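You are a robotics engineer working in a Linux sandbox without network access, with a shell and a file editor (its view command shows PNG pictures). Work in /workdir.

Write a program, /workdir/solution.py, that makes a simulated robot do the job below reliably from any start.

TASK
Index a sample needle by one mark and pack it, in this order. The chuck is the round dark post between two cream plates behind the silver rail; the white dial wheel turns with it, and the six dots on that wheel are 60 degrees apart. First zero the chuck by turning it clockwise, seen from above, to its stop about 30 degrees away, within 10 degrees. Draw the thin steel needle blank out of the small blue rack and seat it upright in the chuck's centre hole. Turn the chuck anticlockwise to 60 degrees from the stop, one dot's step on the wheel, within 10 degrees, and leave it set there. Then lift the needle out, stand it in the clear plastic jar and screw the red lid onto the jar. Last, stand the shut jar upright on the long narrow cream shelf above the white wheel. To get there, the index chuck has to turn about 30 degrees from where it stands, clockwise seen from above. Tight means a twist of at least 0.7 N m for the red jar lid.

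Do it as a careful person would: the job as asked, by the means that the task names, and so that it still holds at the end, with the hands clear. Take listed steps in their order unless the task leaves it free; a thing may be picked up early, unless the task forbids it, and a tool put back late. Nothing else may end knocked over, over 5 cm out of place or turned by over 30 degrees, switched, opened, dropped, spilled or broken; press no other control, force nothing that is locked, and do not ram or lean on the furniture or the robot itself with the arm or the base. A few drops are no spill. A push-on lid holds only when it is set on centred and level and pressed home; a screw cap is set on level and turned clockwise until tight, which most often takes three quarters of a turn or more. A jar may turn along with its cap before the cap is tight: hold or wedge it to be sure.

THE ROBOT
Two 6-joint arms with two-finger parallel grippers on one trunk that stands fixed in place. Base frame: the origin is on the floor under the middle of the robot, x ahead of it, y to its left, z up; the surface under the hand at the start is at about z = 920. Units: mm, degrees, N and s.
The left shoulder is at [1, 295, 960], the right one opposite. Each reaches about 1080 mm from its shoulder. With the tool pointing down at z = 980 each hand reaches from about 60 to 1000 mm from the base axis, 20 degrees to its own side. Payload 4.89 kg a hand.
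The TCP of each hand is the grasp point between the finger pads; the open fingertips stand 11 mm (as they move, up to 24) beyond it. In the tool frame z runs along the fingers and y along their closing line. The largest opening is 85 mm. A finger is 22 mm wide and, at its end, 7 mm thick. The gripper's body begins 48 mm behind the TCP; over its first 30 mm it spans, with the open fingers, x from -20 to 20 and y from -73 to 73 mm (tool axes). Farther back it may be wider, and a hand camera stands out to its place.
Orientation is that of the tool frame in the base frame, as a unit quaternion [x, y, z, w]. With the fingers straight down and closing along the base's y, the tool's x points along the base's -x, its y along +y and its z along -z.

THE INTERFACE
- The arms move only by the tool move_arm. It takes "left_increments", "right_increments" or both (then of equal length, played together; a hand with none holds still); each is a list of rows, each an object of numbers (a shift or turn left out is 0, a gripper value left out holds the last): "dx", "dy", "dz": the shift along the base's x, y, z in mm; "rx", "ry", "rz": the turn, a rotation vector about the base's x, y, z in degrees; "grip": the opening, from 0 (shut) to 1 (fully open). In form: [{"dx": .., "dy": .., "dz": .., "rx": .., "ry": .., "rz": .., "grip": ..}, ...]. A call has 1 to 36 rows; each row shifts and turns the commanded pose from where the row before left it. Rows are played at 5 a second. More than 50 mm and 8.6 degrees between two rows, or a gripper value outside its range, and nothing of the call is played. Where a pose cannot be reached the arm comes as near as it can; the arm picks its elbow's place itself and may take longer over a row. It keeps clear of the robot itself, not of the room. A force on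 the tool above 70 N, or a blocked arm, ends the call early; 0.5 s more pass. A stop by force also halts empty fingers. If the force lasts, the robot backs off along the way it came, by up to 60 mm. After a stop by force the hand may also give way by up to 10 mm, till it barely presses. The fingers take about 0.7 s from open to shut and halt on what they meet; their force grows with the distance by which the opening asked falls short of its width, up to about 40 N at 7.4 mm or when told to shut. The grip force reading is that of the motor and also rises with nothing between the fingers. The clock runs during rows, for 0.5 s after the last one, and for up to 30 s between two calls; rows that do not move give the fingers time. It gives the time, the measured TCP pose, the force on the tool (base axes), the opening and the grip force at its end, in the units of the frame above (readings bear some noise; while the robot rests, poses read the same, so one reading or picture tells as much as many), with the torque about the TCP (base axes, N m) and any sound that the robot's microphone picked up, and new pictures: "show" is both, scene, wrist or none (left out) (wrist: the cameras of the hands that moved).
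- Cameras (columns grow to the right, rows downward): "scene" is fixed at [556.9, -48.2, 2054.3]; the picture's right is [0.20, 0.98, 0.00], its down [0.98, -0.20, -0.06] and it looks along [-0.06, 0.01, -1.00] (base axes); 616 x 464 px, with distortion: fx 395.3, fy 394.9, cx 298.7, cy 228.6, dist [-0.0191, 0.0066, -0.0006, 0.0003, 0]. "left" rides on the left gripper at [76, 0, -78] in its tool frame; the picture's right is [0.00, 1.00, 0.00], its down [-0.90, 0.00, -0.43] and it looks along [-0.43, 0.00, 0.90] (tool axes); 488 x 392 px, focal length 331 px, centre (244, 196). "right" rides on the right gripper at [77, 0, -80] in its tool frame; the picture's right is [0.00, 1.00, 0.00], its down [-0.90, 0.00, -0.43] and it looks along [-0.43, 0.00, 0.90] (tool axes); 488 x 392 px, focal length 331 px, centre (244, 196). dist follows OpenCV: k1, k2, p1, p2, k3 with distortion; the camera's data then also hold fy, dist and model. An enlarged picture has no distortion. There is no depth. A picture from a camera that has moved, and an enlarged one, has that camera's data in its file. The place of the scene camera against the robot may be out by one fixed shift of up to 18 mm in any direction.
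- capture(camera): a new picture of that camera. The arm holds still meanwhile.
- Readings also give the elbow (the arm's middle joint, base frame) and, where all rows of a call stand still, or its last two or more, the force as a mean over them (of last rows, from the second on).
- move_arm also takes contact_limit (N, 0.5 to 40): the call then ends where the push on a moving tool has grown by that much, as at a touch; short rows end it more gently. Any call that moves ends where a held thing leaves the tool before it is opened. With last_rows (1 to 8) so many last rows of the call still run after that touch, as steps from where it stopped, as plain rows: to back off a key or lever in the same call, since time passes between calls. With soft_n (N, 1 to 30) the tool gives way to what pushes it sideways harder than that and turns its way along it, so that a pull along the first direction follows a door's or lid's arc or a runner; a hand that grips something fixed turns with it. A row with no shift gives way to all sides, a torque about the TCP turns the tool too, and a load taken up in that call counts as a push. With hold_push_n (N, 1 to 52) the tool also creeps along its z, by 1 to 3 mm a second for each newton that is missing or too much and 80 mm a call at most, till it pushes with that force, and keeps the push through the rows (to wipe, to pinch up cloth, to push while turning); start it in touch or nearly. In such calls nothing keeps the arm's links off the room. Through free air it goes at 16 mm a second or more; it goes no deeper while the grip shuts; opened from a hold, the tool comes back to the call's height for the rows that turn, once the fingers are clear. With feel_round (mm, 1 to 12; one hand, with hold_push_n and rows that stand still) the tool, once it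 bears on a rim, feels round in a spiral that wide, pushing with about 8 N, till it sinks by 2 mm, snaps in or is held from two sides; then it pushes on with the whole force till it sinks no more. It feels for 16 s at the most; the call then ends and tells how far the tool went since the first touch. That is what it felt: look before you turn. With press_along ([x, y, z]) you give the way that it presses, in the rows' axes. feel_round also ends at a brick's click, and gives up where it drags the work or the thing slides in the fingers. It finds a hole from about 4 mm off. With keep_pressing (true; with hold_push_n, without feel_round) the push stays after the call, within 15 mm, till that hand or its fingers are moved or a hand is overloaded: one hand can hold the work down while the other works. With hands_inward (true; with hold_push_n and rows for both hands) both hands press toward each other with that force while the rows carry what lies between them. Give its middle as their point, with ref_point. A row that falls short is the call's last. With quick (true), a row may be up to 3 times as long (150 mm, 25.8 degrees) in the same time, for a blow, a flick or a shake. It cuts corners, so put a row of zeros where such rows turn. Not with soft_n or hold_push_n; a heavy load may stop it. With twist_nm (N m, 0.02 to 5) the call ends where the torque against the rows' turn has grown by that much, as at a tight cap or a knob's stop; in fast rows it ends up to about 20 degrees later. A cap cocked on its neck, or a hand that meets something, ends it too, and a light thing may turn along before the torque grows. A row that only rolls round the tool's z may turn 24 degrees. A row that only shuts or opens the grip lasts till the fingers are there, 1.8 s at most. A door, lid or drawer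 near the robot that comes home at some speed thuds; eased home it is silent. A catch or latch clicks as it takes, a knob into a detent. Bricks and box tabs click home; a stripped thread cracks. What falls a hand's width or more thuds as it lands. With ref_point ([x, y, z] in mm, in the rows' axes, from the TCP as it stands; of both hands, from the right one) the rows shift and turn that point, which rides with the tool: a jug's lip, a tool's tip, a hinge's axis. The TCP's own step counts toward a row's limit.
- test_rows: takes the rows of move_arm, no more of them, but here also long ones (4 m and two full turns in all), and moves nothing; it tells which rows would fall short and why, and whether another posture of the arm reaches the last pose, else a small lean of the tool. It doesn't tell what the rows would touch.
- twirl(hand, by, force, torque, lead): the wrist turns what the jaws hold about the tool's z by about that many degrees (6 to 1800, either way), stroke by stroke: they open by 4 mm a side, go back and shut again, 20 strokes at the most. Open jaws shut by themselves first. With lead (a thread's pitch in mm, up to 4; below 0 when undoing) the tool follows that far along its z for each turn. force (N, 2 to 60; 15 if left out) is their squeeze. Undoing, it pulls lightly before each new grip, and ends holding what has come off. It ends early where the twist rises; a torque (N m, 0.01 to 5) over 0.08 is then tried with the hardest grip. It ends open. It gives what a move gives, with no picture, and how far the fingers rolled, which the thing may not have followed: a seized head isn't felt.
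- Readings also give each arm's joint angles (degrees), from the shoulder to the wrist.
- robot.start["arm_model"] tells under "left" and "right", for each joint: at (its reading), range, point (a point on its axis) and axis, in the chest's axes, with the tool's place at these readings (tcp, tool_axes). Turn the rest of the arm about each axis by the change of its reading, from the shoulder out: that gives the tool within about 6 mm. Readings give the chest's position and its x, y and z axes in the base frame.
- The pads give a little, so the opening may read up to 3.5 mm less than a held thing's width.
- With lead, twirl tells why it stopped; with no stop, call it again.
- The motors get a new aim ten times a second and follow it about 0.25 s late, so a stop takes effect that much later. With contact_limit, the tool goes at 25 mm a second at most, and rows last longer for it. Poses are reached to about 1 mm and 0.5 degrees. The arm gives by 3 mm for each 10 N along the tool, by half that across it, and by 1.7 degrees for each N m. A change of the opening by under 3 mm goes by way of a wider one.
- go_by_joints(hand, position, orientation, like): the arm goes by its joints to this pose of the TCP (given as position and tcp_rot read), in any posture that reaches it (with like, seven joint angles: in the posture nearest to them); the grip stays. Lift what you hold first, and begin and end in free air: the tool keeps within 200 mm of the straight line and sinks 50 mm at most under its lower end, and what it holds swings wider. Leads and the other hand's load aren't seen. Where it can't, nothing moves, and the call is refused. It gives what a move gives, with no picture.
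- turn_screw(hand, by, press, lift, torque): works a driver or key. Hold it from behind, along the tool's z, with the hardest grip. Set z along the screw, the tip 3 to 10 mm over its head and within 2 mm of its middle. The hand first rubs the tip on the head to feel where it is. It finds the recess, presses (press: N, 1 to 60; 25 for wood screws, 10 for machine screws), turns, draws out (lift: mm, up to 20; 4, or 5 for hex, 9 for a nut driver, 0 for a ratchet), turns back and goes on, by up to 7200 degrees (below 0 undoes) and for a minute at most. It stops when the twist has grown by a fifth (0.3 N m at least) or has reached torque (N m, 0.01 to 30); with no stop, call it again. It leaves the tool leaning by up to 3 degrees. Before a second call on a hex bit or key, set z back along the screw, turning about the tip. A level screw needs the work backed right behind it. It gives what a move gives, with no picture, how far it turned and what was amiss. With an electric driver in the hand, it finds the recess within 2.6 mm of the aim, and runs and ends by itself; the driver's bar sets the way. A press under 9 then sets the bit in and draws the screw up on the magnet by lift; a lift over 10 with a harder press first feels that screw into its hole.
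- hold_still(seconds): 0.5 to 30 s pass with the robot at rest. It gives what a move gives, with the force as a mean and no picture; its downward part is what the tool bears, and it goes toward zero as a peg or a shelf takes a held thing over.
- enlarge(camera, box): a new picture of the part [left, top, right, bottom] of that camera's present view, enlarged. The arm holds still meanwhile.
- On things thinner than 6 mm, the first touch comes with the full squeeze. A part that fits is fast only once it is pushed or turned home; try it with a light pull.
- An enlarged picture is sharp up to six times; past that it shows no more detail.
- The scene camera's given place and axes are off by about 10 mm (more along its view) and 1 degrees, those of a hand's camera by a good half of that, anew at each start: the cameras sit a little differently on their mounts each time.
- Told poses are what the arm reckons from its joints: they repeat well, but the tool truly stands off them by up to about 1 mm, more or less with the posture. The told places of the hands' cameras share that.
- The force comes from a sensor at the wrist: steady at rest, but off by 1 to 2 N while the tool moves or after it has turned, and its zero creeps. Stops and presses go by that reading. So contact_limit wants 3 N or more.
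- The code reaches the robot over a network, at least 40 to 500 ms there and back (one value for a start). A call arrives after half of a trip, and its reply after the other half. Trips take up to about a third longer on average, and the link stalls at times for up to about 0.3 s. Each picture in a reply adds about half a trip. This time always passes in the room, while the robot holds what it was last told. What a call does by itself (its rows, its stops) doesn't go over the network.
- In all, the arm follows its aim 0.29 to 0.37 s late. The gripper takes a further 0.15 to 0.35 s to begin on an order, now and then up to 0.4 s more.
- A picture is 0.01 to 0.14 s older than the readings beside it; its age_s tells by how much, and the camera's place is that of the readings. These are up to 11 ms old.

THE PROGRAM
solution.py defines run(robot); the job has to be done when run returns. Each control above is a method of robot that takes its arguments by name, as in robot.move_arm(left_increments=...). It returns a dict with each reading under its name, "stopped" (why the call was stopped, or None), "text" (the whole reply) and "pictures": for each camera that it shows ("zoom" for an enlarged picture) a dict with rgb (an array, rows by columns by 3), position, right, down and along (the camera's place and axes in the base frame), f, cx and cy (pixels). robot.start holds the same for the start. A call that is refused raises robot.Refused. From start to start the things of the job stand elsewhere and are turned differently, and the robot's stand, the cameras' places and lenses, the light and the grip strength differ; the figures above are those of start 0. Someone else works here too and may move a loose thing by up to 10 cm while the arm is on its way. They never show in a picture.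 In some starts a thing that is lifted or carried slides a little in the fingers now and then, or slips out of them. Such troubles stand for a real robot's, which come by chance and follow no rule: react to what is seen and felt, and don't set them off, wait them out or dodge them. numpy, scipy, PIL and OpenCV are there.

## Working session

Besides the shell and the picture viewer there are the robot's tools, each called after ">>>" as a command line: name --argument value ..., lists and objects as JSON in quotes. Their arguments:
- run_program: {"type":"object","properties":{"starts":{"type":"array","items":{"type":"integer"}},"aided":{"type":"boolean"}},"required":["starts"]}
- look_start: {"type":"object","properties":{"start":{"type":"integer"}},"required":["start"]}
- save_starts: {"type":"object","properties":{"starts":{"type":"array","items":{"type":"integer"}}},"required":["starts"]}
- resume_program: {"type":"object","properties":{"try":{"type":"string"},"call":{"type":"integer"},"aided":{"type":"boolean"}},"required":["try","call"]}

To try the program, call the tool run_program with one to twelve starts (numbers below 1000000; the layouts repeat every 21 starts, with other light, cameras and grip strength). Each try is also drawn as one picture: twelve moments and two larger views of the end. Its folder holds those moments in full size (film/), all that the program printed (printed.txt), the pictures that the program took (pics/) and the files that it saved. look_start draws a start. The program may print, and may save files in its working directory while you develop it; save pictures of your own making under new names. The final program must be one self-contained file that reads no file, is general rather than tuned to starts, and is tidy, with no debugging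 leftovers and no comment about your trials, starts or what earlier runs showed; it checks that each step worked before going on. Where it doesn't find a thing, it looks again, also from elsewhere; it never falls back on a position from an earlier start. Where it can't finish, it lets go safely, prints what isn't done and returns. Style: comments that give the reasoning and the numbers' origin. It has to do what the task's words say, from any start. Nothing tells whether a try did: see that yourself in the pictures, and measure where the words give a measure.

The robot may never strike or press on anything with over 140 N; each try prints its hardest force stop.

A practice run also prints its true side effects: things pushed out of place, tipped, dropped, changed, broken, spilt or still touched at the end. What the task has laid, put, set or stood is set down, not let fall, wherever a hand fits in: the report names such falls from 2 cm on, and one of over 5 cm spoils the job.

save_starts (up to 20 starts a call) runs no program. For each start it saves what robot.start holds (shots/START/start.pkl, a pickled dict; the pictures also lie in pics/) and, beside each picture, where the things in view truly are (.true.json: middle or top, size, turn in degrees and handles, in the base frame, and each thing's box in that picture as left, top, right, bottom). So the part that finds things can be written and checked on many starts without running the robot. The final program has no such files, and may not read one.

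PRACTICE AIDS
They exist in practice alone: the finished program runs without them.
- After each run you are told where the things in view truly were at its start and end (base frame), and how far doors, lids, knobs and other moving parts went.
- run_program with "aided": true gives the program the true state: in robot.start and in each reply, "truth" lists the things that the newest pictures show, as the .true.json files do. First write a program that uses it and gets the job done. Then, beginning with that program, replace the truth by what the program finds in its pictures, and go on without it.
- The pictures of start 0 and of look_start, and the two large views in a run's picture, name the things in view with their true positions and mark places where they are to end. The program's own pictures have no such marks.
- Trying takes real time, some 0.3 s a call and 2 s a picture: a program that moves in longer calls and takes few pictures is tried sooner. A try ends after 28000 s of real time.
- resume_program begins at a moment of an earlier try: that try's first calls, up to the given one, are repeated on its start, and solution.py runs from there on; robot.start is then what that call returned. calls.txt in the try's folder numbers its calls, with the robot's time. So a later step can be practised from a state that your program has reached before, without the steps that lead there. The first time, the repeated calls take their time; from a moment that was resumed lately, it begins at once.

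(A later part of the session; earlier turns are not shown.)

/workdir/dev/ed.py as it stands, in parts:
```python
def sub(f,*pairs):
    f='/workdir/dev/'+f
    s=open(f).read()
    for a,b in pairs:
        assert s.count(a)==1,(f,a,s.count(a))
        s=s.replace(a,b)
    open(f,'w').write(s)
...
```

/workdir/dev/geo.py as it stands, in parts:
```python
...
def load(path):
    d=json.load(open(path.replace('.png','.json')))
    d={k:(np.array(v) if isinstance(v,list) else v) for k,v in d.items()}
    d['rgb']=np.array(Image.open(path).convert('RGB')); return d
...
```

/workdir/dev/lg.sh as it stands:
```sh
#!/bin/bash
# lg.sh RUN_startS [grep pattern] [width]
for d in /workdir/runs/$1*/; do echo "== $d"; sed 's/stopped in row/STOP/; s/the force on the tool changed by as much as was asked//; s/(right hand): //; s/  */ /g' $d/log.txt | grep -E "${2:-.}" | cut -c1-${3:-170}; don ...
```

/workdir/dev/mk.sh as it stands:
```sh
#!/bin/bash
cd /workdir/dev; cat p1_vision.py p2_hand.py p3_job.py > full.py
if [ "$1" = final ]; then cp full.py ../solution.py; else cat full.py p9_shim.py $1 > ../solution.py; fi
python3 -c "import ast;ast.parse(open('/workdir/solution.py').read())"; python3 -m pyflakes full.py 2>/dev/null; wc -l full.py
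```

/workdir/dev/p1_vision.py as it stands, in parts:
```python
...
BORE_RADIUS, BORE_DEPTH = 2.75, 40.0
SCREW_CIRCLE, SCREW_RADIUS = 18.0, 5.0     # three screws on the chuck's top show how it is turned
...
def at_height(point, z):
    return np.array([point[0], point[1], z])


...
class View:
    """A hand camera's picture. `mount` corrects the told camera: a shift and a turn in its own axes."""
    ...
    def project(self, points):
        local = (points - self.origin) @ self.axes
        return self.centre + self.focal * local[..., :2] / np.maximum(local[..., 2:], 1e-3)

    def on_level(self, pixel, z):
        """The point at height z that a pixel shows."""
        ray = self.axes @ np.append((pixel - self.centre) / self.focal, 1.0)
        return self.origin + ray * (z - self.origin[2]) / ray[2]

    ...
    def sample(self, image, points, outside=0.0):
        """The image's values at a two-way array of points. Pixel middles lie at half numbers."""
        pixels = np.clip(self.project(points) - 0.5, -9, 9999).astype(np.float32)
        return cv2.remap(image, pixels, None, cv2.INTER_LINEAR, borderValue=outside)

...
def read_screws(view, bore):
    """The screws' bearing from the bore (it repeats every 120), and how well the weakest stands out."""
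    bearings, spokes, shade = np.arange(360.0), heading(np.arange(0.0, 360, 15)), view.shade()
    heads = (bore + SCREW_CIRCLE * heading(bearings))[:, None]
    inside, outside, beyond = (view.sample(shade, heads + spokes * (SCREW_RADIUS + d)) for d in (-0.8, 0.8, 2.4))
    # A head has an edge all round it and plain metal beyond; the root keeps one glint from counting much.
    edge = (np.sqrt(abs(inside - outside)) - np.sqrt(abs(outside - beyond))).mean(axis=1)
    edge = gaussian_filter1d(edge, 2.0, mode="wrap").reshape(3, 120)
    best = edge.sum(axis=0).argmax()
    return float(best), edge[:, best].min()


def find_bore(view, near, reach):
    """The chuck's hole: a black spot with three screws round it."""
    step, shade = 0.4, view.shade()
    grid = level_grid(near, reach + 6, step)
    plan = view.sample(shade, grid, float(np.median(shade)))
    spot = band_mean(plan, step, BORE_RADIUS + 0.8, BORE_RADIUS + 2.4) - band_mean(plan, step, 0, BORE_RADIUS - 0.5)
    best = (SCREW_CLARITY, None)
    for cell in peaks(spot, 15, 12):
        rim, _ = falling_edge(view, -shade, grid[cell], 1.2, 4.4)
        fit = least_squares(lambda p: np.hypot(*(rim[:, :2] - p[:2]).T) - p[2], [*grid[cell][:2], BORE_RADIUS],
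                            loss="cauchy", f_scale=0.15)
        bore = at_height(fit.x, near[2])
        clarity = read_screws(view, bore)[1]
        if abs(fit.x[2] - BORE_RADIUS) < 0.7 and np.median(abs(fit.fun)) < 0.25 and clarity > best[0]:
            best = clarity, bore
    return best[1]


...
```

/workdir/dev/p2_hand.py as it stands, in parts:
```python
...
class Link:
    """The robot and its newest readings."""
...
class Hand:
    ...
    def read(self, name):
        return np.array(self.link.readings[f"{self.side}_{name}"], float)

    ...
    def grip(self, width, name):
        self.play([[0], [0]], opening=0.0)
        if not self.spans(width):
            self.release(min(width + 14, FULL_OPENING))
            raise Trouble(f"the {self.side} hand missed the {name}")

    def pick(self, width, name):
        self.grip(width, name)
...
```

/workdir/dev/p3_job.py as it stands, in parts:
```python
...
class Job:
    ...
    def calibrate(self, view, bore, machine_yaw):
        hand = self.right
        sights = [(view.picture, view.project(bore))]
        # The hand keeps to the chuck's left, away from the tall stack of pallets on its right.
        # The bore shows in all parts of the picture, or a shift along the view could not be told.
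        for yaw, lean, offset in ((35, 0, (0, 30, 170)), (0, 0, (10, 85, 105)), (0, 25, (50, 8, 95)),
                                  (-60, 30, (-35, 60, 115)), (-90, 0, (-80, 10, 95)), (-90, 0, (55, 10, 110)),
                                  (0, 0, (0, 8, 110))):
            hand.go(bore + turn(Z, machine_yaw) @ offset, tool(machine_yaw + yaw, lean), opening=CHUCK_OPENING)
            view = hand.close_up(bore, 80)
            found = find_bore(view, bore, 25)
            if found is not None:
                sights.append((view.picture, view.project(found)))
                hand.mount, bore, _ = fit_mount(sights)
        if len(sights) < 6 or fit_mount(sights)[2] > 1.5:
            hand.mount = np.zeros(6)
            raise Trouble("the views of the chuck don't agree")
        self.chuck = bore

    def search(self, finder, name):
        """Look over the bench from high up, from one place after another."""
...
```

View /workdir/dev/m.png

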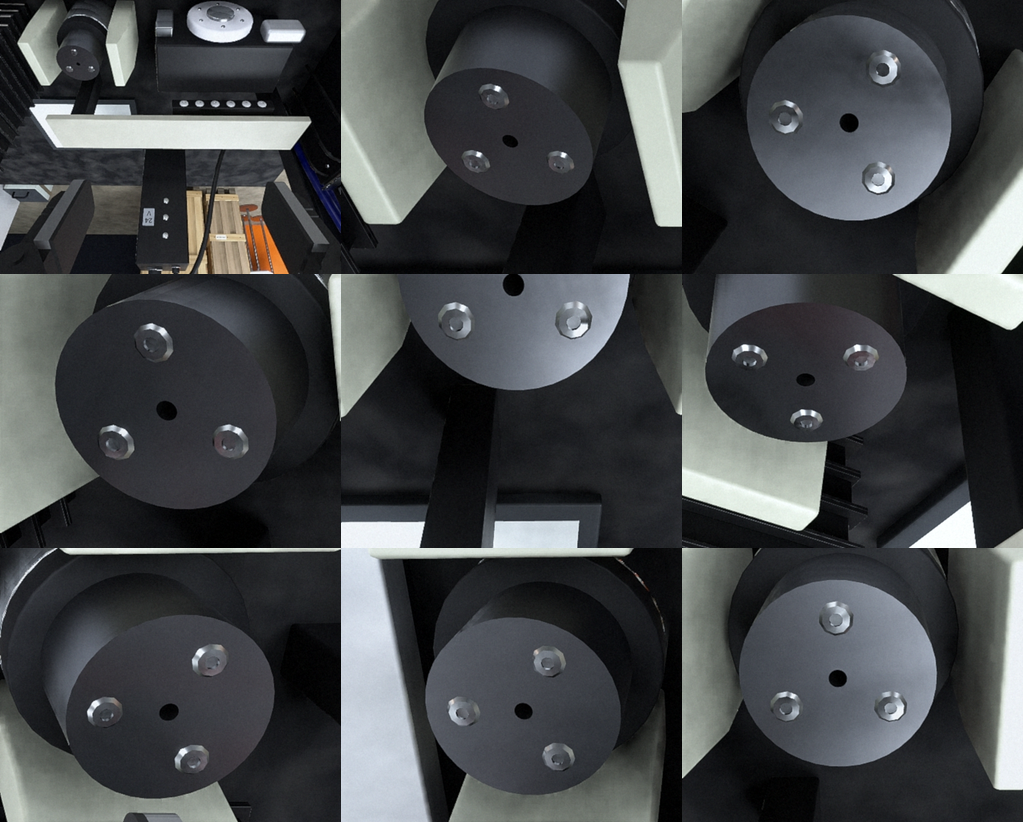

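```bash
cd /workdir/dev && cat ed.py geo.py | head -80; python3 - <<'E'
from ed import *
sub('p3_job.py',("(0, 25, (50, 8, 95))","(0, 25, (20, 8, 95))"))
sub('p1_vision.py',("""    inside, outside, beyond = (view.sample(shade, heads + spokes * (SCREW_RADIUS + d)) for d in (-0.8, 0.8, 2.4))
""","""    inside, outside, beyond = (view.sample(shade, heads + spokes * (SCREW_RADIUS + gap), np.nan)
                               for gap in (-0.8, 0.8, 2.4))
"""),("edge = (np.sqrt(abs(inside - outside)) - np.sqrt(abs(outside - beyond))).mean(axis=1)","edge = np.nan_to_num(np.sqrt(abs(inside - outside)) - np.sqrt(abs(outside - beyond))).mean(axis=1)"))
sub('p2_hand.py',("FULL_OPENING))\n\n\n    def look","FULL_OPENING))\n\n    def look"))
E
./mk.sh
cat > tv7.py <<'E'
import full as F,pickle,glob,re,json,sys
from geo import *
np.set_printoptions(precision=2,suppress=True)
for d in sorted(glob.glob('/workdir/runs/03[34]*')+glob.glob('/workdir/runs/025*')):
    L=open(d+'/log.txt').read()
    f=[x for x in sorted(glob.glob(d+'/pics/*.png')) if '000_' not in x]
    near=np.array([float(x) for x in re.search(r'find_plate_pairs \(\[(.*?)\]',L).group(1).split()])
    v=F.View(load(f[1]))
    F.SCREW_CLARITY=-1
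    b=F.find_bore(v,near,35)
    print(d[-4:],b,None if b is None else np.array([F.read_screws(v,v.on_level(v.project(b),1039+dz))[1] for dz in (-16,-8,0,8,16)]))
E
python3 tv7.py
```

```text
def sub(f,*pairs):
    f='/workdir/dev/'+f
    s=open(f).read()
    for a,b in pairs:
        assert s.count(a)==1,(f,a,s.count(a))
        s=s.replace(a,b)
    open(f,'w').write(s)
def fn(f,name,new):
    """replace the function/method called name"""
    import ast
    f='/workdir/dev/'+f
    s=open(f).read();L=s.split('\n')
    n=[x for x in ast.walk(ast.parse(s)) if isinstance(x,ast.FunctionDef) and x.name==name]
    assert len(n)==1,(name,len(n))
    L[n[0].lineno-1:n[0].end_lineno]=new.strip('\n').split('\n') if new else []
    open(f,'w').write('\n'.join(L))
import pickle,json,numpy as np,cv2
from PIL import Image
def cam(s,c='scene'): return pickle.load(open(f'/workdir/shots/{s}/start.pkl','rb'))['pictures'][c]
def load(path):
    d=json.load(open(path.replace('.png','.json')))
    d={k:(np.array(v) if isinstance(v,list) else v) for k,v in d.items()}
    d['rgb']=np.array(Image.open(path).convert('RGB')); return d
def ray(c,u,v):
    K=np.array([[c['f'],0,c['cx']],[0,c.get('fy',c['f']),c['cy']],[0,0,1.]])
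    x,y=cv2.undistortPoints(np.array([[[u,v]]],float),K,np.array(c.get('dist',np.zeros(5)),float)).ravel()
    d=c['along']+x*c['right']+y*c['down']; return np.array(c['position'],float),d/np.linalg.norm(d)
def tri(*rays):
    A=np.zeros((3,3));b=np.zeros(3)
    for o,d in rays:
        P=np.eye(3)-np.outer(d,d);A+=P;b+=P@o
    p=np.linalg.solve(A,b)
    return p.round(1),[round(float(np.linalg.norm(np.cross(p-o,d))),1) for o,d in rays]
def onz(r,z):
    o,d=r; return (o+d*(z-o[2])/d[2]).round(1)
def proj(c,p):
    q=np.array(p)-c['position']; z=q@c['along']; return np.array([c['cx']+c['f']*(q@c['right'])/z,c['cy']+c['f']*(q@c['down'])/z]).T
def sheet(paths,out,cols=3,scale=1):
    ims=[Image.open(p).convert('RGB') if isinstance(p,str) else Image.fromarray(p) for p in paths]
    ims=[i.resize((int(i.width*scale),int(i.height*scale)),Image.LANCZOS) for i in ims]
    w=max(i.width for i in ims);h=max(i.height for i in ims)
    W=Image.new('RGB',(w*min(cols,len(ims)),h*((len(ims)+cols-1)//cols)))
    for k,i in enumerate(ims): W.paste(i,(w*(k%cols),h*(k//cols)))
    W.save(out)
1326 full.py
2100 [ 686.9  -178.28 1039.  ] [0.07 0.15 0.41 0.39 0.23]
2101 [ 681.11 -139.21 1039.  ] [0.21 0.42 0.37 0.17 0.03]
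2102 [ 688.48 -128.79 1039.  ] [0.08 0.2  0.42 0.37 0.19]
2105 [ 682.35 -183.97 1039.  ] [0.29 0.47 0.42 0.23 0.07]
2106 [ 679.27 -137.5  1039.  ] [0.08 0.26 0.4  0.37 0.19]
2107 [ 683.13 -133.14 1039.  ] [0.09 0.37 0.4  0.28 0.12]
2108 [ 684.39 -134.62 1039.  ] [0.06 0.29 0.4  0.33 0.15]
2109 [ 687.41 -127.8  1039.  ] [0.11 0.35 0.4  0.27 0.1 ]
2112 [ 683.84 -134.5  1039.  ] [0.08 0.37 0.4  0.27 0.1 ]
2113 [ 692.07 -124.92 1039.  ] [0.04 0.12 0.34 0.29 0.16]
2114 [ 675.44 -130.55 1039.  ] [0.35 0.37 0.29 0.15 0.04]
2115 [ 682.83 -132.11 1039.  ] [0.28 0.38 0.32 0.16 0.04]
4202 [ 688.28 -125.92 1039.  ] [0.06 0.08 0.31 0.31 0.27]
4203 [ 683.38 -182.86 1039.  ] [0.28 0.43 0.36 0.16 0.04]
4204 [ 691.71 -128.6  1039.  ] [0.25 0.38 0.33 0.15 0.03]
4209 [ 676.47 -135.2  1039.  ] [0.34 0.37 0.33 0.17 0.04]
4210 [ 685.03 -137.56 1039.  ] [0.05 0.17 0.38 0.37 0.22]
4211 [ 690.87 -129.42 1039.  ] [0.07 0.12 0.39 0.39 0.23]
4214 [ 686.37 -129.02 1039.  ] [0.06 0.23 0.35 0.28 0.19]
4216 [ 686.3  -185.79 1039.  ] [0.09 0.27 0.42 0.42 0.24]
4217 [ 689.38 -140.45 1039.  ] [0.03 0.07 0.25 0.39 0.33]
4218 [ 722.37 -179.9  1039.  ] [0.13 0.39 0.49 0.37 0.17]
4219 [ 690.28 -137.61 1039.  ] [0.04 0.16 0.4  0.36 0.17]
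4220 [ 682.54 -137.74 1039.  ] [0.04 0.03 0.06 0.29 0.34]
6300 [ 693.47 -186.64 1039.  ] [0.06 0.1  0.37 0.43 0.38]
6301 [ 687.31 -129.23 1039.  ] [0.23 0.42 0.37 0.24 0.1 ]
6302 [ 685.29 -133.73 1039.  ] [0.04 0.24 0.39 0.3  0.11]
6305 [ 684.83 -177.12 1039.  ] [0.12 0.34 0.44 0.3  0.13]
6306 [ 683.04 -128.76 1039.  ] [0.16 0.39 0.34 0.24 0.09]
6307 [ 678.87 -135.06 1039.  ] [0.04 0.22 0.33 0.26 0.18]
6308 [ 692.18 -133.27 1039.  ] [0.1  0.23 0.43 0.36 0.23]
6311 [ 687.73 -137.39 1039.  ] [0.1  0.34 0.35 0.27 0.14]
6312 [ 678.82 -134.77 1039.  ] [0.08 0.35 0.35 0.29 0.15]
6313 [ 686.12 -134.49 1039.  ] [0.04 0.06 0.32 0.4  0.32]
6318 [ 737.76 -181.1  1039.  ] [0.06 0.08 0.24 0.44 0.37]
6320 [ 693.05 -129.09 1039.  ] [0.12 0.37 0.36 0.24 0.09]
```

```bash
cd /workdir/dev && python3 - <<'E'
from ed import *
sub('p1_vision.py',("""        bore = at_height(fit.x, near[2])
        clarity = read_screws(view, bore)[1]
        if abs(fit.x[2] - BORE_RADIUS) < 0.7 and np.median(abs(fit.fun)) < 0.25 and clarity > best[0]:
            best = clarity, bore
""","""        if abs(fit.x[2] - BORE_RADIUS) > 0.7 or np.median(abs(fit.fun)) > 0.25:
            continue
        # Until the camera is calibrated, the chuck may seem some 10 mm nearer or farther than it is.
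        bore = at_height(fit.x, near[2])
        clarity = max(read_screws(view, view.on_level(view.project(bore), near[2] + rise))[1] for rise in (-8, 0, 8))
        if clarity > best[0]:
            best = clarity, bore
"""))
E
./mk.sh; ls x*.py; cat x1.py; ./lg.sh 034_start6308 '^[0-9]+ [0-9.]+s' 75 | awk '{print $1,$3,$5,$6,$7,$8}' | sed -n '22,140p' | tr '\n' ';' | sed 's/F\[[^;]*//g'
```

```text
1329 full.py
x1.py

RESUME=('025_start2108',42)
SKIP=('find_machine','zero_chuck')
_i2=Job.__init__
def _j2(s,r):
    _i2(s,r)
    s.right.load=None;s.right.has_dropped=True
    s.right.go(np.array([380.,60,1150]),tool(20,3))
    s.right.release(12);s.right.release(0)
Job.__init__=_j2
34 hover_over>search [ 370.6 -0.1 1310.5];36 needle_in_rack>hover_over [ 433.4 150.1 1229.4];38 needle_in_rack>sight_needle [ 434. 149.6 1110.5];40 needle_in_rack>sight_needle [ 433.6 149.7 1110.8];42 seat_needle>draw_needle [ 404.2 142.9 1075.4];44 draw_needle>pinch_needle [ 403.1 145. 1058.6];45 pinch_needle>grip [ 403.1 145. 1058.8];46 seat_needle>draw_needle [ 399.4 148.2 1230.;47 push_needle_in>sight_tip [ 542.2 -134. 1230.3];49 seat_needle>push_needle_in [ 684.7 -133.3 1191.2];51 push_needle_in>settle [ 684.6 -133.2 1189.4];52 push_needle_in>feel [ 685.4 -132.7 1132.;53 seat_needle>release [ 685.4 -132.7 1132.1];54 seat_needle [ 685.2 -132.7 1176.4];55 needle_in_chuck>sight_needle [ 684. -134.5 1184.5];57 needle_in_chuck>sight_needle [ 683.5 -133.2 1184.6];59 index_chuck>read_chuck [ 684.7 -133.1 1173.3];61 index_chuck>stroke [ 686.1 -113. 1069.3];62 index_chuck>stroke [ 684.4 -126.5 1048.6];63 stroke>grip [ 685.3 -126.4 1049.2];64 stroke>twist [ 681.9 -127. 1049.;65 stroke>release [ 682. -126.9 1049.;66 index_chuck>stroke [ 674.6 -115.7 1069.6];67 index_chuck>read_chuck [ 684.5 -133.2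 1174.2];69 index_chuck>stroke [ 685.2 -112.9 1068.9];70 index_chuck>stroke [ 686. -126.3 1047.8];71 stroke>grip [ 685.8 -126.4 1047.7];72 stroke>twist [ 682.1 -127. 1047.7];73 stroke>release [ 681.6 -126.7 1047.4];74 index_chuck>stroke [ 675.7 -114.2 1068.8];75 index_chuck>read_chuck [ 685.2 -133.8 1174.4];77 needle_in_chuck>sight_needle [ 684.5 -133.2 1183.3];79 needle_in_chuck>sight_needle [ 684.4 -133.4 1184.8];81 stand_needle_in_jar>draw_needle [ 684.4 -133.7 1148.7];83 draw_needle>pinch_needle [ 684.6 -133.2 1132.2];84 pinch_needle>grip [ 684.5 -133.1 1132.3];85 stand_needle_in_jar>draw_needle [ 465.9 -132.5 1230.4];86 stand_needle_in_jar>hover_over [ 460.5 -37. 1229.7];88 stand_needle_in_jar [ 458.8 17.9 1219.7];89 stand_needle_in_jar [ 459.9 17.2 1112.8];91 stand_needle_in_jar>feel [ 460.1 17.7 1064.3];92 stand_needle_in_jar>release [ 460. 17.7 1064.4];93 stand_needle_in_jar [ 460.3 18. 1072.7];94 stand_needle_in_jar>release [ 460.3 18. 1072.7];95 stand_needle_in_jar [ 458.7 17.1 1138.6];96 set_lid_on>clear_hands [ 458.5 17. 1230.;97 wind_wrist>twist [ 459. 18. 1229.6];98 take_lid>hover_over [ 460. 17.2 1230.7];100 hover_over>search [ 370. -0.3 1309.4];102 take_lid>hover_over [ 378.8 -149.4 1229.9];104 set_lid_on>take_lid [ 380.1 -150.6 1169.8];106 set_lid_on>take_lid [ 379. -150. 985.5];108 set_lid_on>take_lid [ 379. -149.8 944.8];109 take_lid>grip [ 379. -149.8 944.9];110 set_lid_on>take_lid [ 379.2 -149.9 1170.1];111 set_lid_on>hold_jar [ 479.6 -51.5 1170.;113 hold_jar>swing_left [ 263.4 140.6 1302.3];114 set_lid_on>hold_jar [ 389.6 73.6 1171.2];115 set_lid_on>hold_jar [ 404.8 61.9 1024.2];117 set_lid_on>hold_jar [ 451.7 23.8 1016.8];118 hold_jar>grip [ 451.7 23.9 1016.9];119 wind_wrist>twist [ 479.4 -51.7 1170.2];120 set_lid_on [ 402.4 5.4 1143.4];122 set_lid_on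 [ 471.7 19.5 1110.5];123 set_lid_on>feel [ 470.8 19.4 1092.8];125 set_lid_on [ 460.9 17.5 1095.7];126 set_lid_on>feel [ 460.7 17.3 1084.3];127 set_lid_on>release [ 460.7 17.3 1084.3];128 wind_wrist>twist [ 460.7 17.3 1084.4];129 screw_down>regrip_lid [ 460.3 16.7 1075.9];130 regrip_lid>grip [ 459.9 16.8 1076.2];131 screw_down>twist [ 460.1 16.6 1074.1];132 screw_down>twist [ 459.6 16.4 1073.4];133 regrip_lid>release [ 459.6 16.5 1073.5];134 wind_wrist>twist [ 459.6 16.4 1073.4];135 tighten>regrip_lid [ 459.8 16.8 1075.4];136 regrip_lid>grip [ 459.9 16.8 1075.5];137 tighten>twist [ 459.7 16.7 1075.5];138 tighten>twist [ 460. 17. 1075.5];139 tighten>twist [ 459.6 16.7 1075.4];140 tighten>twist [ 459.6 16.7 1075.4];141 tighten>twist [ 459.8 17. 1075.4];142 tighten>twist [ 459.6 16.8 1075.4];143 tighten>twist [ 459.7 17.1 1075.4];144 tighten>twist [ 459.5 16.9 1075.4];145 tighten>release [ 459.7 17. 1075.4];146 take_shut_jar>clear_hands [ 459.6 16.8 1230.5];147 wind_wrist>twist [ 459.6 16.9 1230.2];148 park_left>release [ 451.6 23.7 1016.9];149 clear_hands>park_left [ 398.9 67.9 1025.;150 clear_hands>park_left [ 398.3 68. 1171.;151 park_left>swing_left [ 271.2 146.7 1302.1];152 park_left>swing_left [ 379.4 549.8 1302.6];153 can_find>hover_over [ 459.8 16.9 1230.4];155 shelve_jar>take_shut_jar [ 418.2 44.3 1149.7];156 shelve_jar>take_shut_jar [ 417.6 43.4 1078.7];158 shelve_jar>take_shut_jar [ 459.1 16.5 1030.5];159 take_shut_jar>grip [ 459. 16.6 1030.7];160 shelve_jar [ 459. 16.7 1209.4];161 shelve_jar [ 798.9 21.2 1210.6];162 shelve_jar>feel [ 798.9 21.6 1188.7];163 leave_shelf>release [ 798.9 21.6 1188.7];164 shelve_jar>leave_shelf [ 721. 21.2 1267.2];166 shelve_jar>leave_shelf [ 370. 0.4 1309.9];
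```

```bash
cd /workdir/dev && cat > xd.py <<'E'

# own drops: after BUDGET mm of carrying a thing of width WIDTH, open the fingers briefly in mid-move
import random as _rnd
_call = Link.call
def drops(width, lo, hi, tilt=None):
    st = {'left': _rnd.uniform(lo, hi)}
    def call(s, control, **k):
        j = JOBS[0] if JOBS else None
        rows = k.get('right_increments')
        if j and rows and j.right.load == width and st['left'] is not None and not any(f.name == 'make_room' for f in _tb.extract_stack()):
            for i, r in enumerate(rows):
                st['left'] -= np.linalg.norm([r.get(a, 0) for a in ('dx', 'dy', 'dz')])
                if st['left'] < 0:
                    st['left'] = None
                    rows = [dict(r) for r in rows[:i + 1]]
                    if tilt:
                        _call(s, control, right_increments=rows)
                        tilt(j)
                        return _call(s, control, right_increments=[{'grip': 0}] + [{'dx': 0}] * 4)
                    rows[max(i - 1, 0)]['grip'] = (width + 9) / 85
                    _call(s, control, right_increments=(rows + [{'dx': 0}] * 2)[:36])
                    return _call(s, control, right_increments=[{'grip': 0}] + [{'dx': 0}] * 4)
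        return _call(s, control, **k)
    Link.call = call
E
(cat xd.py; cat <<'E'
SKIP=('zero_chuck','index_chuck','set_lid_on','screw_down','tighten','shelve_jar')
drops(3.0, 60, 1300)
E
) > x1.py; ./mk.sh x1.py
```

```text
1329 full.py
```

>>> run_program --starts '[3,4,9,10,14,15,16,18]' --aided true

```text
start 3: the program ran to its end; ended at 243 s after 138 calls; force stops 0; side effects: blank was dropped, not set down; picture: runs/035_start3/film.png
truly, at the start (base frame, mm): index chuck middle [685.0, -183.0, 1006.0], turned to 30.0 degrees (shut 0.0, open 240.0); needle blank middle [415.0, 98.0, 986.0], turned -90.0 degrees; index chuck bore top [685.0, -183.0, 1000.0], turned -60.0 degrees; needle jar middle [334.0, -26.0, 994.0], turned 120.0 degrees; narrow feed shelf top [800.0, -40.0, 1078.0], turned -90.0 degrees; needle pallet middle [711.0, -372.0, 1196.0], turned -90.0 degrees; needle pallet middle [710.0, -371.0, 1176.0], turned -91.0 degrees; blue needle rack middle [449.0, 100.0, 942.0], turned 0.0 degrees; red jar lid middle [380.0, -200.0, 927.0], turned -90.0 degrees; needle pallet middle [711.0, -373.0, 1155.0], turned -90.0 degrees; needle pallet middle [710.0, -372.0, 1135.0], turned -90.0 degrees; needle pallet middle [711.0, -371.0, 1114.0], turned -91.0 degrees; needle pallet middle [710.0, -373.0, 1094.0], turned -90.0 degrees; needle pallet middle [711.0, -372.0, 1073.0], turned -90.0 degrees; needle pallet middle [710.0, -371.0, 1053.0], turned -91.0 degrees; banded card pack middle [402.0, 295.0, 957.0], turned -90.0 degrees
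truly, at the end (base frame, mm): index chuck middle [685.0, -183.0, 1006.0], turned to 30.0 degrees (shut 0.0, open 240.0); needle blank middle [429.0, -72.0, 922.0], turned 138.0 degrees; index chuck bore top [685.0, -183.0, 1000.0], turned -60.0 degrees; needle jar middle [334.0, -26.0, 994.0], turned 120.0 degrees; narrow feed shelf top [800.0, -40.0, 1078.0], turned -90.0 degrees; red jar lid middle [380.0, -200.0, 927.0], turned -90.0 degrees; blue needle rack middle [450.0, 100.0, 942.0], turned 0.0 degrees; white index wheel middle [654.0, 18.0, 975.0], turned to 30.0 degrees (shut 0.0, open 240.0); needle pallet middle [711.0, -372.0, 1196.0], turned -90.0 degrees; needle pallet middle [710.0, -371.0, 1176.0], turned -91.0 degrees; needle pallet middle [711.0, -373.0, 1155.0], turned -90.0 degrees; needle pallet middle [710.0, -372.0, 1135.0], turned -90.0 degrees; needle pallet middle [711.0, -371.0, 1114.0], turned -91.0 degrees; banded card pack middle [402.0, 295.0, 957.0], turned -90.0 degrees; needle pallet middle [710.0, -373.0, 1094.0], turned -90.0 degrees; needle pallet middle [711.0, -372.0, 1073.0], turned -90.0 degrees
truly, parts that move: index chuck turns from 0 (shut) to 240 (open) degrees: 30 at the start, 30 to 30 on the way, 30 at the end; white index wheel turns from 0 (shut) to 240 (open) degrees: 30 at the start, 30 to 30 on the way, 30 at the end
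Stopped: what the right hand held has slipped out. Not done: seating the needle in the chuck; indexing the chuck; standing the needle in the jar; setting the lid on the jar; screwing the lid down; tightening the lid; standing the jar on the shelf

start 4: the program ran to its end; ended at 205 s after 120 calls; force stops 0; side effects: none; picture: runs/035_start4/film.png
truly, at the start (base frame, mm): index chuck middle [685.0, -133.0, 1006.0], turned to 30.0 degrees (shut 0.0, open 240.0); needle blank middle [366.0, 183.0, 986.0], turned -90.0 degrees; index chuck bore top [685.0, -133.0, 1000.0], turned -60.0 degrees; needle jar middle [430.0, -11.0, 994.0], turned -74.0 degrees; narrow feed shelf top [800.0, 10.0, 1078.0], turned -90.0 degrees; blue needle rack middle [400.0, 185.0, 942.0], turned 0.0 degrees; red jar lid middle [380.0, -150.0, 927.0], turned -90.0 degrees; banded card pack middle [402.0, 345.0, 957.0], turned -90.0 degrees; needle pallet middle [711.0, -322.0, 1196.0], turned -90.0 degrees; card holder middle [400.0, 345.0, 950.0], turned -90.0 degrees; white index wheel middle [654.0, 68.0, 975.0], turned to 30.0 degrees (shut 0.0, open 240.0); needle pallet middle [710.0, -321.0, 1176.0], turned -90.0 degrees; needle pallet middle [711.0, -323.0, 1155.0], turned -89.0 degrees; needle pallet middle [710.0, -322.0, 1135.0], turned -90.0 degrees; needle pallet middle [711.0, -321.0, 1114.0], turned -91.0 degrees
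truly, at the end (base frame, mm): index chuck middle [685.0, -133.0, 1006.0], turned to 30.0 degrees (shut 0.0, open 240.0); needle blank middle [431.0, -11.0, 984.0], turned -142.0 degrees; index chuck bore top [685.0, -133.0, 1000.0], turned -60.0 degrees; needle jar middle [431.0, -10.0, 994.0], turned -73.0 degrees; narrow feed shelf top [800.0, 10.0, 1078.0], turned -90.0 degrees; red jar lid middle [380.0, -150.0, 927.0], turned -90.0 degrees; blue needle rack middle [400.0, 185.0, 942.0], turned 0.0 degrees; white index wheel middle [654.0, 68.0, 975.0], turned to 30.0 degrees (shut 0.0, open 240.0); banded card pack middle [402.0, 345.0, 957.0], turned -90.0 degrees; card holder middle [400.0, 345.0, 950.0], turned -90.0 degrees; needle pallet middle [710.0, -322.0, 1135.0], turned -90.0 degrees; needle pallet middle [711.0, -321.0, 1114.0], turned -91.0 degrees; needle pallet middle [710.0, -321.0, 1176.0], turned -90.0 degrees; needle pallet middle [711.0, -323.0, 1155.0], turned -89.0 degrees; needle pallet middle [710.0, -323.0, 1094.0], turned -90.0 degrees; needle pallet middle [711.0, -322.0, 1196.0], turned -90.0 degrees
truly, parts that move: index chuck turns from 0 (shut) to 240 (open) degrees: 30 at the start, 30 to 30 on the way, 30 at the end; white index wheel turns from 0 (shut) to 240 (open) degrees: 30 at the start, 30 to 30 on the way, 30 at the end

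start 9: the program ran to its end; ended at 205 s after 109 calls; force stops 0; side effects: none; picture: runs/035_start9/film.png
truly, at the start (base frame, mm): index chuck middle [685.0, -133.0, 1006.0], turned to 30.0 degrees (shut 0.0, open 240.0); needle blank middle [366.0, 220.0, 986.0], turned -90.0 degrees; index chuck bore top [685.0, -133.0, 1000.0], turned -60.0 degrees; needle jar middle [398.0, 104.0, 994.0], turned 128.0 degrees; narrow feed shelf top [800.0, 10.0, 1078.0], turned -90.0 degrees; blue needle rack middle [400.0, 222.0, 942.0], turned 0.0 degrees; banded card pack middle [402.0, 345.0, 957.0], turned -90.0 degrees; card holder middle [400.0, 345.0, 950.0], turned -90.0 degrees; red jar lid middle [380.0, -150.0, 927.0], turned -90.0 degrees; needle pallet middle [711.0, -322.0, 1196.0], turned -90.0 degrees; white index wheel middle [654.0, 68.0, 975.0], turned to 30.0 degrees (shut 0.0, open 240.0); needle pallet middle [710.0, -321.0, 1176.0], turned -90.0 degrees; needle pallet middle [711.0, -323.0, 1155.0], turned -89.0 degrees; needle pallet middle [710.0, -322.0, 1135.0], turned -90.0 degrees; needle pallet middle [711.0, -321.0, 1114.0], turned -91.0 degrees
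truly, at the end (base frame, mm): index chuck middle [685.0, -133.0, 1006.0], turned to 30.0 degrees (shut 0.0, open 240.0); needle blank middle [405.0, 95.0, 983.0], turned -49.0 degrees; index chuck bore top [685.0, -133.0, 1000.0], turned -60.0 degrees; needle jar middle [398.0, 104.0, 994.0], turned 128.0 degrees; narrow feed shelf top [800.0, 10.0, 1078.0], turned -90.0 degrees; blue needle rack middle [400.0, 222.0, 942.0], turned 0.0 degrees; banded card pack middle [402.0, 345.0, 957.0], turned -90.0 degrees; white index wheel middle [654.0, 68.0, 975.0], turned to 30.0 degrees (shut 0.0, open 240.0); card holder middle [400.0, 345.0, 950.0], turned -90.0 degrees; red jar lid middle [380.0, -150.0, 927.0], turned -90.0 degrees
truly, parts that move: index chuck turns from 0 (shut) to 240 (open) degrees: 30 at the start, 30 to 30 on the way, 30 at the end; white index wheel turns from 0 (shut) to 240 (open) degrees: 30 at the start, 30 to 30 on the way, 30 at the end

start 10: the program ran to its end; ended at 135 s after 86 calls; force stops 0; side effects: none; picture: runs/035_start10/film.png
truly, at the start (base frame, mm): index chuck middle [685.0, -133.0, 1006.0], turned to 30.0 degrees (shut 0.0, open 240.0); needle blank middle [366.0, 206.0, 986.0], turned -90.0 degrees; index chuck bore top [685.0, -133.0, 1000.0], turned -60.0 degrees; needle jar middle [433.0, 55.0, 994.0], turned 176.0 degrees; narrow feed shelf top [800.0, 10.0, 1078.0], turned -90.0 degrees; red jar lid middle [380.0, -150.0, 927.0], turned -90.0 degrees; blue needle rack middle [400.0, 208.0, 942.0], turned 0.0 degrees; needle pallet middle [711.0, -322.0, 1196.0], turned -90.0 degrees; needle pallet middle [710.0, -321.0, 1176.0], turned -90.0 degrees; banded card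 pack middle [402.0, 345.0, 957.0], turned -90.0 degrees; needle pallet middle [711.0, -323.0, 1155.0], turned -89.0 degrees; needle pallet middle [710.0, -322.0, 1135.0], turned -90.0 degrees; card holder middle [400.0, 345.0, 950.0], turned -90.0 degrees; needle pallet middle [711.0, -321.0, 1114.0], turned -91.0 degrees; needle pallet middle [710.0, -323.0, 1094.0], turned -90.0 degrees; needle pallet middle [711.0, -322.0, 1073.0], turned -90.0 degrees
truly, at the end (base frame, mm): index chuck middle [685.0, -133.0, 1006.0], turned to 30.0 degrees (shut 0.0, open 240.0); needle blank middle [422.0, 55.0, 983.0], turned -120.0 degrees; index chuck bore top [685.0, -133.0, 1000.0], turned -60.0 degrees; needle jar middle [433.0, 55.0, 994.0], turned 176.0 degrees; narrow feed shelf top [800.0, 10.0, 1078.0], turned -90.0 degrees; blue needle rack middle [400.0, 208.0, 942.0], turned 0.0 degrees; white index wheel middle [654.0, 68.0, 975.0], turned to 30.0 degrees (shut 0.0, open 240.0); red jar lid middle [380.0, -150.0, 927.0], turned -90.0 degrees; banded card pack middle [402.0, 345.0, 957.0], turned -90.0 degrees; card holder middle [400.0, 345.0, 950.0], turned -90.0 degrees
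truly, parts that move: index chuck turns from 0 (shut) to 240 (open) degrees: 30 at the start, 30 to 30 on the way, 30 at the end; white index wheel turns from 0 (shut) to 240 (open) degrees: 30 at the start, 30 to 30 on the way, 30 at the end

start 14: the program ran to its end; ended at 133 s after 80 calls; force stops 0; side effects: none; picture: runs/035_start14/film.png
truly, at the start (base frame, mm): index chuck middle [685.0, -133.0, 1006.0], turned to 30.0 degrees (shut 0.0, open 240.0); needle blank middle [440.0, 148.0, 986.0], turned -90.0 degrees; index chuck bore top [685.0, -133.0, 1000.0], turned -60.0 degrees; needle jar middle [452.0, -60.0, 994.0], turned 2.0 degrees; narrow feed shelf top [800.0, 10.0, 1078.0], turned -90.0 degrees; needle pallet middle [711.0, -322.0, 1196.0], turned -90.0 degrees; needle pallet middle [710.0, -321.0, 1176.0], turned -91.0 degrees; needle pallet middle [711.0, -323.0, 1155.0], turned -90.0 degrees; needle pallet middle [710.0, -322.0, 1135.0], turned -90.0 degrees; needle pallet middle [711.0, -321.0, 1114.0], turned -91.0 degrees; needle pallet middle [710.0, -323.0, 1094.0], turned -90.0 degrees; needle pallet middle [711.0, -322.0, 1073.0], turned -90.0 degrees; needle pallet middle [710.0, -321.0, 1053.0], turned -91.0 degrees; needle pallet middle [711.0, -323.0, 1033.0], turned -90.0 degrees; blue needle rack middle [474.0, 150.0, 942.0], turned 0.0 degrees; needle pallet middle [710.0, -322.0, 1012.0], turned -90.0 degrees
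truly, at the end (base frame, mm): index chuck middle [685.0, -133.0, 1006.0], turned to 30.0 degrees (shut 0.0, open 240.0); needle blank middle [730.0, -160.0, 1064.0], turned -126.0 degrees; index chuck bore top [685.0, -133.0, 1000.0], turned -60.0 degrees; needle jar middle [452.0, -60.0, 994.0], turned 2.0 degrees; narrow feed shelf top [800.0, 10.0, 1078.0], turned -90.0 degrees; red jar lid middle [380.0, -150.0, 927.0], turned -90.0 degrees; needle pallet middle [711.0, -322.0, 1196.0], turned -90.0 degrees; needle pallet middle [710.0, -321.0, 1176.0], turned -91.0 degrees; white index wheel middle [654.0, 68.0, 975.0], turned to 30.0 degrees (shut 0.0, open 240.0); needle pallet middle [711.0, -323.0, 1155.0], turned -90.0 degrees; blue needle rack middle [474.0, 150.0, 942.0], turned 0.0 degrees; needle pallet middle [710.0, -322.0, 1135.0], turned -90.0 degrees; needle pallet middle [711.0, -321.0, 1114.0], turned -91.0 degrees; banded card pack middle [402.0, 345.0, 957.0], turned -90.0 degrees; needle pallet middle [710.0, -323.0, 1094.0], turned -90.0 degrees; needle pallet middle [711.0, -322.0, 1073.0], turned -90.0 degrees
truly, parts that move: index chuck turns from 0 (shut) to 240 (open) degrees: 30 at the start, 30 to 30 on the way, 30 at the end; white index wheel turns from 0 (shut) to 240 (open) degrees: 30 at the start, 30 to 30 on the way, 30 at the end

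start 15: the program ran to its end; ended at 180 s after 115 calls; force stops 0; side effects: none; picture: runs/035_start15/film.png
truly, at the start (base frame, mm): index chuck middle [685.0, -133.0, 1006.0], turned to 30.0 degrees (shut 0.0, open 240.0); needle blank middle [366.0, 116.0, 986.0], turned -90.0 degrees; index chuck bore top [685.0, -133.0, 1000.0], turned -60.0 degrees; needle jar middle [311.0, 25.0, 994.0], turned 172.0 degrees; narrow feed shelf top [800.0, 10.0, 1078.0], turned -90.0 degrees; blue needle rack middle [400.0, 118.0, 942.0], turned 0.0 degrees; red jar lid middle [380.0, -150.0, 927.0], turned -90.0 degrees; needle pallet middle [711.0, -322.0, 1196.0], turned -90.0 degrees; needle pallet middle [710.0, -321.0, 1176.0], turned -91.0 degrees; banded card pack middle [402.0, 345.0, 957.0], turned -90.0 degrees; needle pallet middle [711.0, -323.0, 1155.0], turned -90.0 degrees; needle pallet middle [710.0, -322.0, 1135.0], turned -90.0 degrees; white index wheel middle [654.0, 68.0, 975.0], turned to 30.0 degrees (shut 0.0, open 240.0); card holder middle [400.0, 345.0, 950.0], turned -90.0 degrees
truly, at the end (base frame, mm): index chuck middle [685.0, -133.0, 1006.0], turned to 30.0 degrees (shut 0.0, open 240.0); needle blank middle [613.0, -134.0, 971.0], turned -129.0 degrees; index chuck bore top [685.0, -133.0, 1000.0], turned -60.0 degrees; needle jar middle [311.0, 25.0, 994.0], turned 172.0 degrees; narrow feed shelf top [800.0, 10.0, 1078.0], turned -90.0 degrees; red jar lid middle [380.0, -150.0, 927.0], turned -90.0 degrees; blue needle rack middle [400.0, 118.0, 942.0], turned 0.0 degrees; needle pallet middle [711.0, -322.0, 1196.0], turned -90.0 degrees; needle pallet middle [710.0, -321.0, 1176.0], turned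 -91.0 degrees; white index wheel middle [654.0, 68.0, 975.0], turned to 30.0 degrees (shut 0.0, open 240.0); needle pallet middle [711.0, -323.0, 1155.0], turned -90.0 degrees; needle pallet middle [710.0, -322.0, 1135.0], turned -90.0 degrees; needle pallet middle [711.0, -321.0, 1114.0], turned -91.0 degrees; banded card pack middle [402.0, 345.0, 957.0], turned -90.0 degrees; needle pallet middle [710.0, -323.0, 1094.0], turned -90.0 degrees; card holder middle [400.0, 345.0, 950.0], turned -90.0 degrees
truly, parts that move: index chuck turns from 0 (shut) to 240 (open) degrees: 30 at the start, 30 to 30 on the way, 30 at the end; white index wheel turns from 0 (shut) to 240 (open) degrees: 30 at the start, 30 to 30 on the way, 30 at the end
Stopped: the needle is not to be seen. Not done: standing the needle in the jar; setting the lid on the jar; screwing the lid down; tightening the lid; standing the jar on the shelf

start 16: the program ran to its end; ended at 146 s after 81 calls; force stops 0; side effects: none; picture: runs/035_start16/film.png
truly, at the start (base frame, mm): index chuck middle [685.0, -183.0, 1006.0], turned to 30.0 degrees (shut 0.0, open 240.0); needle blank middle [366.0, 141.0, 986.0], turned -90.0 degrees; index chuck bore top [685.0, -183.0, 1000.0], turned -60.0 degrees; needle jar middle [462.0, -142.0, 994.0], turned -65.0 degrees; narrow feed shelf top [800.0, -40.0, 1078.0], turned -90.0 degrees; needle pallet middle [711.0, -372.0, 1196.0], turned -90.0 degrees; needle pallet middle [710.0, -371.0, 1176.0], turned -91.0 degrees; red jar lid middle [380.0, -200.0, 927.0], turned -90.0 degrees; needle pallet middle [710.0, -372.0, 1135.0], turned -90.0 degrees; blue needle rack middle [400.0, 143.0, 942.0], turned 0.0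 degrees; needle pallet middle [711.0, -371.0, 1114.0], turned -91.0 degrees; needle pallet middle [710.0, -373.0, 1094.0], turned -90.0 degrees; needle pallet middle [711.0, -372.0, 1073.0], turned -90.0 degrees; needle pallet middle [710.0, -371.0, 1053.0], turned -91.0 degrees; white index wheel middle [654.0, 18.0, 975.0], turned to 30.0 degrees (shut 0.0, open 240.0)
truly, at the end (base frame, mm): index chuck middle [685.0, -183.0, 1006.0], turned to 30.0 degrees (shut 0.0, open 240.0); needle blank middle [461.0, -142.0, 984.0], turned -40.0 degrees; index chuck bore top [685.0, -183.0, 1000.0], turned -60.0 degrees; needle jar middle [462.0, -142.0, 994.0], turned -65.0 degrees; narrow feed shelf top [800.0, -40.0, 1078.0], turned -90.0 degrees; red jar lid middle [380.0, -200.0, 927.0], turned -90.0 degrees; white index wheel middle [654.0, 18.0, 975.0], turned to 30.0 degrees (shut 0.0, open 240.0); needle pallet middle [710.0, -372.0, 1135.0], turned -90.0 degrees; needle pallet middle [711.0, -371.0, 1114.0], turned -91.0 degrees; needle pallet middle [710.0, -371.0, 1176.0], turned -91.0 degrees; needle pallet middle [710.0, -373.0, 1094.0], turned -90.0 degrees; needle pallet middle [711.0, -372.0, 1196.0], turned -90.0 degrees; needle pallet middle [711.0, -372.0, 1073.0], turned -90.0 degrees; needle pallet middle [710.0, -371.0, 1053.0], turned -91.0 degrees; blue needle rack middle [400.0, 143.0, 942.0], turned 0.0 degrees; needle pallet middle [711.0, -373.0, 1033.0], turned -90.0 degrees
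truly, parts that move: index chuck turns from 0 (shut) to 240 (open) degrees: 30 at the start, 30 to 30 on the way, 30 at the end; white index wheel turns from 0 (shut) to 240 (open) degrees: 30 at the start, 30 to 30 on the way, 30 at the end

start 18: the program ran to its end; ended at 135 s after 77 calls; force stops 0; side effects: none; picture: runs/035_start18/film.png
truly, at the start (base frame, mm): index chuck middle [735.0, -183.0, 1006.0], turned to 30.0 degrees (shut 0.0, open 240.0); needle blank middle [416.0, 174.0, 986.0], turned -90.0 degrees; index chuck bore top [735.0, -183.0, 1000.0], turned -60.0 degrees; needle jar middle [399.0, 15.0, 994.0], turned 65.0 degrees; narrow feed shelf top [850.0, -40.0, 1078.0], turned -90.0 degrees; blue needle rack middle [450.0, 176.0, 942.0], turned 0.0 degrees; banded card pack middle [452.0, 295.0, 957.0], turned -90.0 degrees; card holder middle [450.0, 295.0, 950.0], turned -90.0 degrees; red jar lid middle [430.0, -200.0, 927.0], turned -90.0 degrees; white index wheel middle [704.0, 18.0, 975.0], turned to 30.0 degrees (shut 0.0, open 240.0)
truly, at the end (base frame, mm): index chuck middle [735.0, -183.0, 1006.0], turned to 30.0 degrees (shut 0.0, open 240.0); needle blank middle [398.0, 14.0, 984.0], turned -121.0 degrees; index chuck bore top [735.0, -183.0, 1000.0], turned -60.0 degrees; needle jar middle [399.0, 15.0, 994.0], turned 65.0 degrees; narrow feed shelf top [850.0, -40.0, 1078.0], turned -90.0 degrees; blue needle rack middle [450.0, 176.0, 942.0], turned 0.0 degrees; red jar lid middle [430.0, -200.0, 927.0], turned -90.0 degrees; banded card pack middle [452.0, 295.0, 957.0], turned -90.0 degrees; white index wheel middle [704.0, 18.0, 975.0], turned to 30.0 degrees (shut 0.0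, open 240.0); card holder middle [450.0, 295.0, 950.0], turned -90.0 degrees
truly, parts that move: index chuck turns from 0 (shut) to 240 (open) degrees: 30 at the start, 30 to 30 on the way, 30 at the end; white index wheel turns from 0 (shut) to 240 (open) degrees: 30 at the start, 30 to 30 on the way, 30 at the end
```

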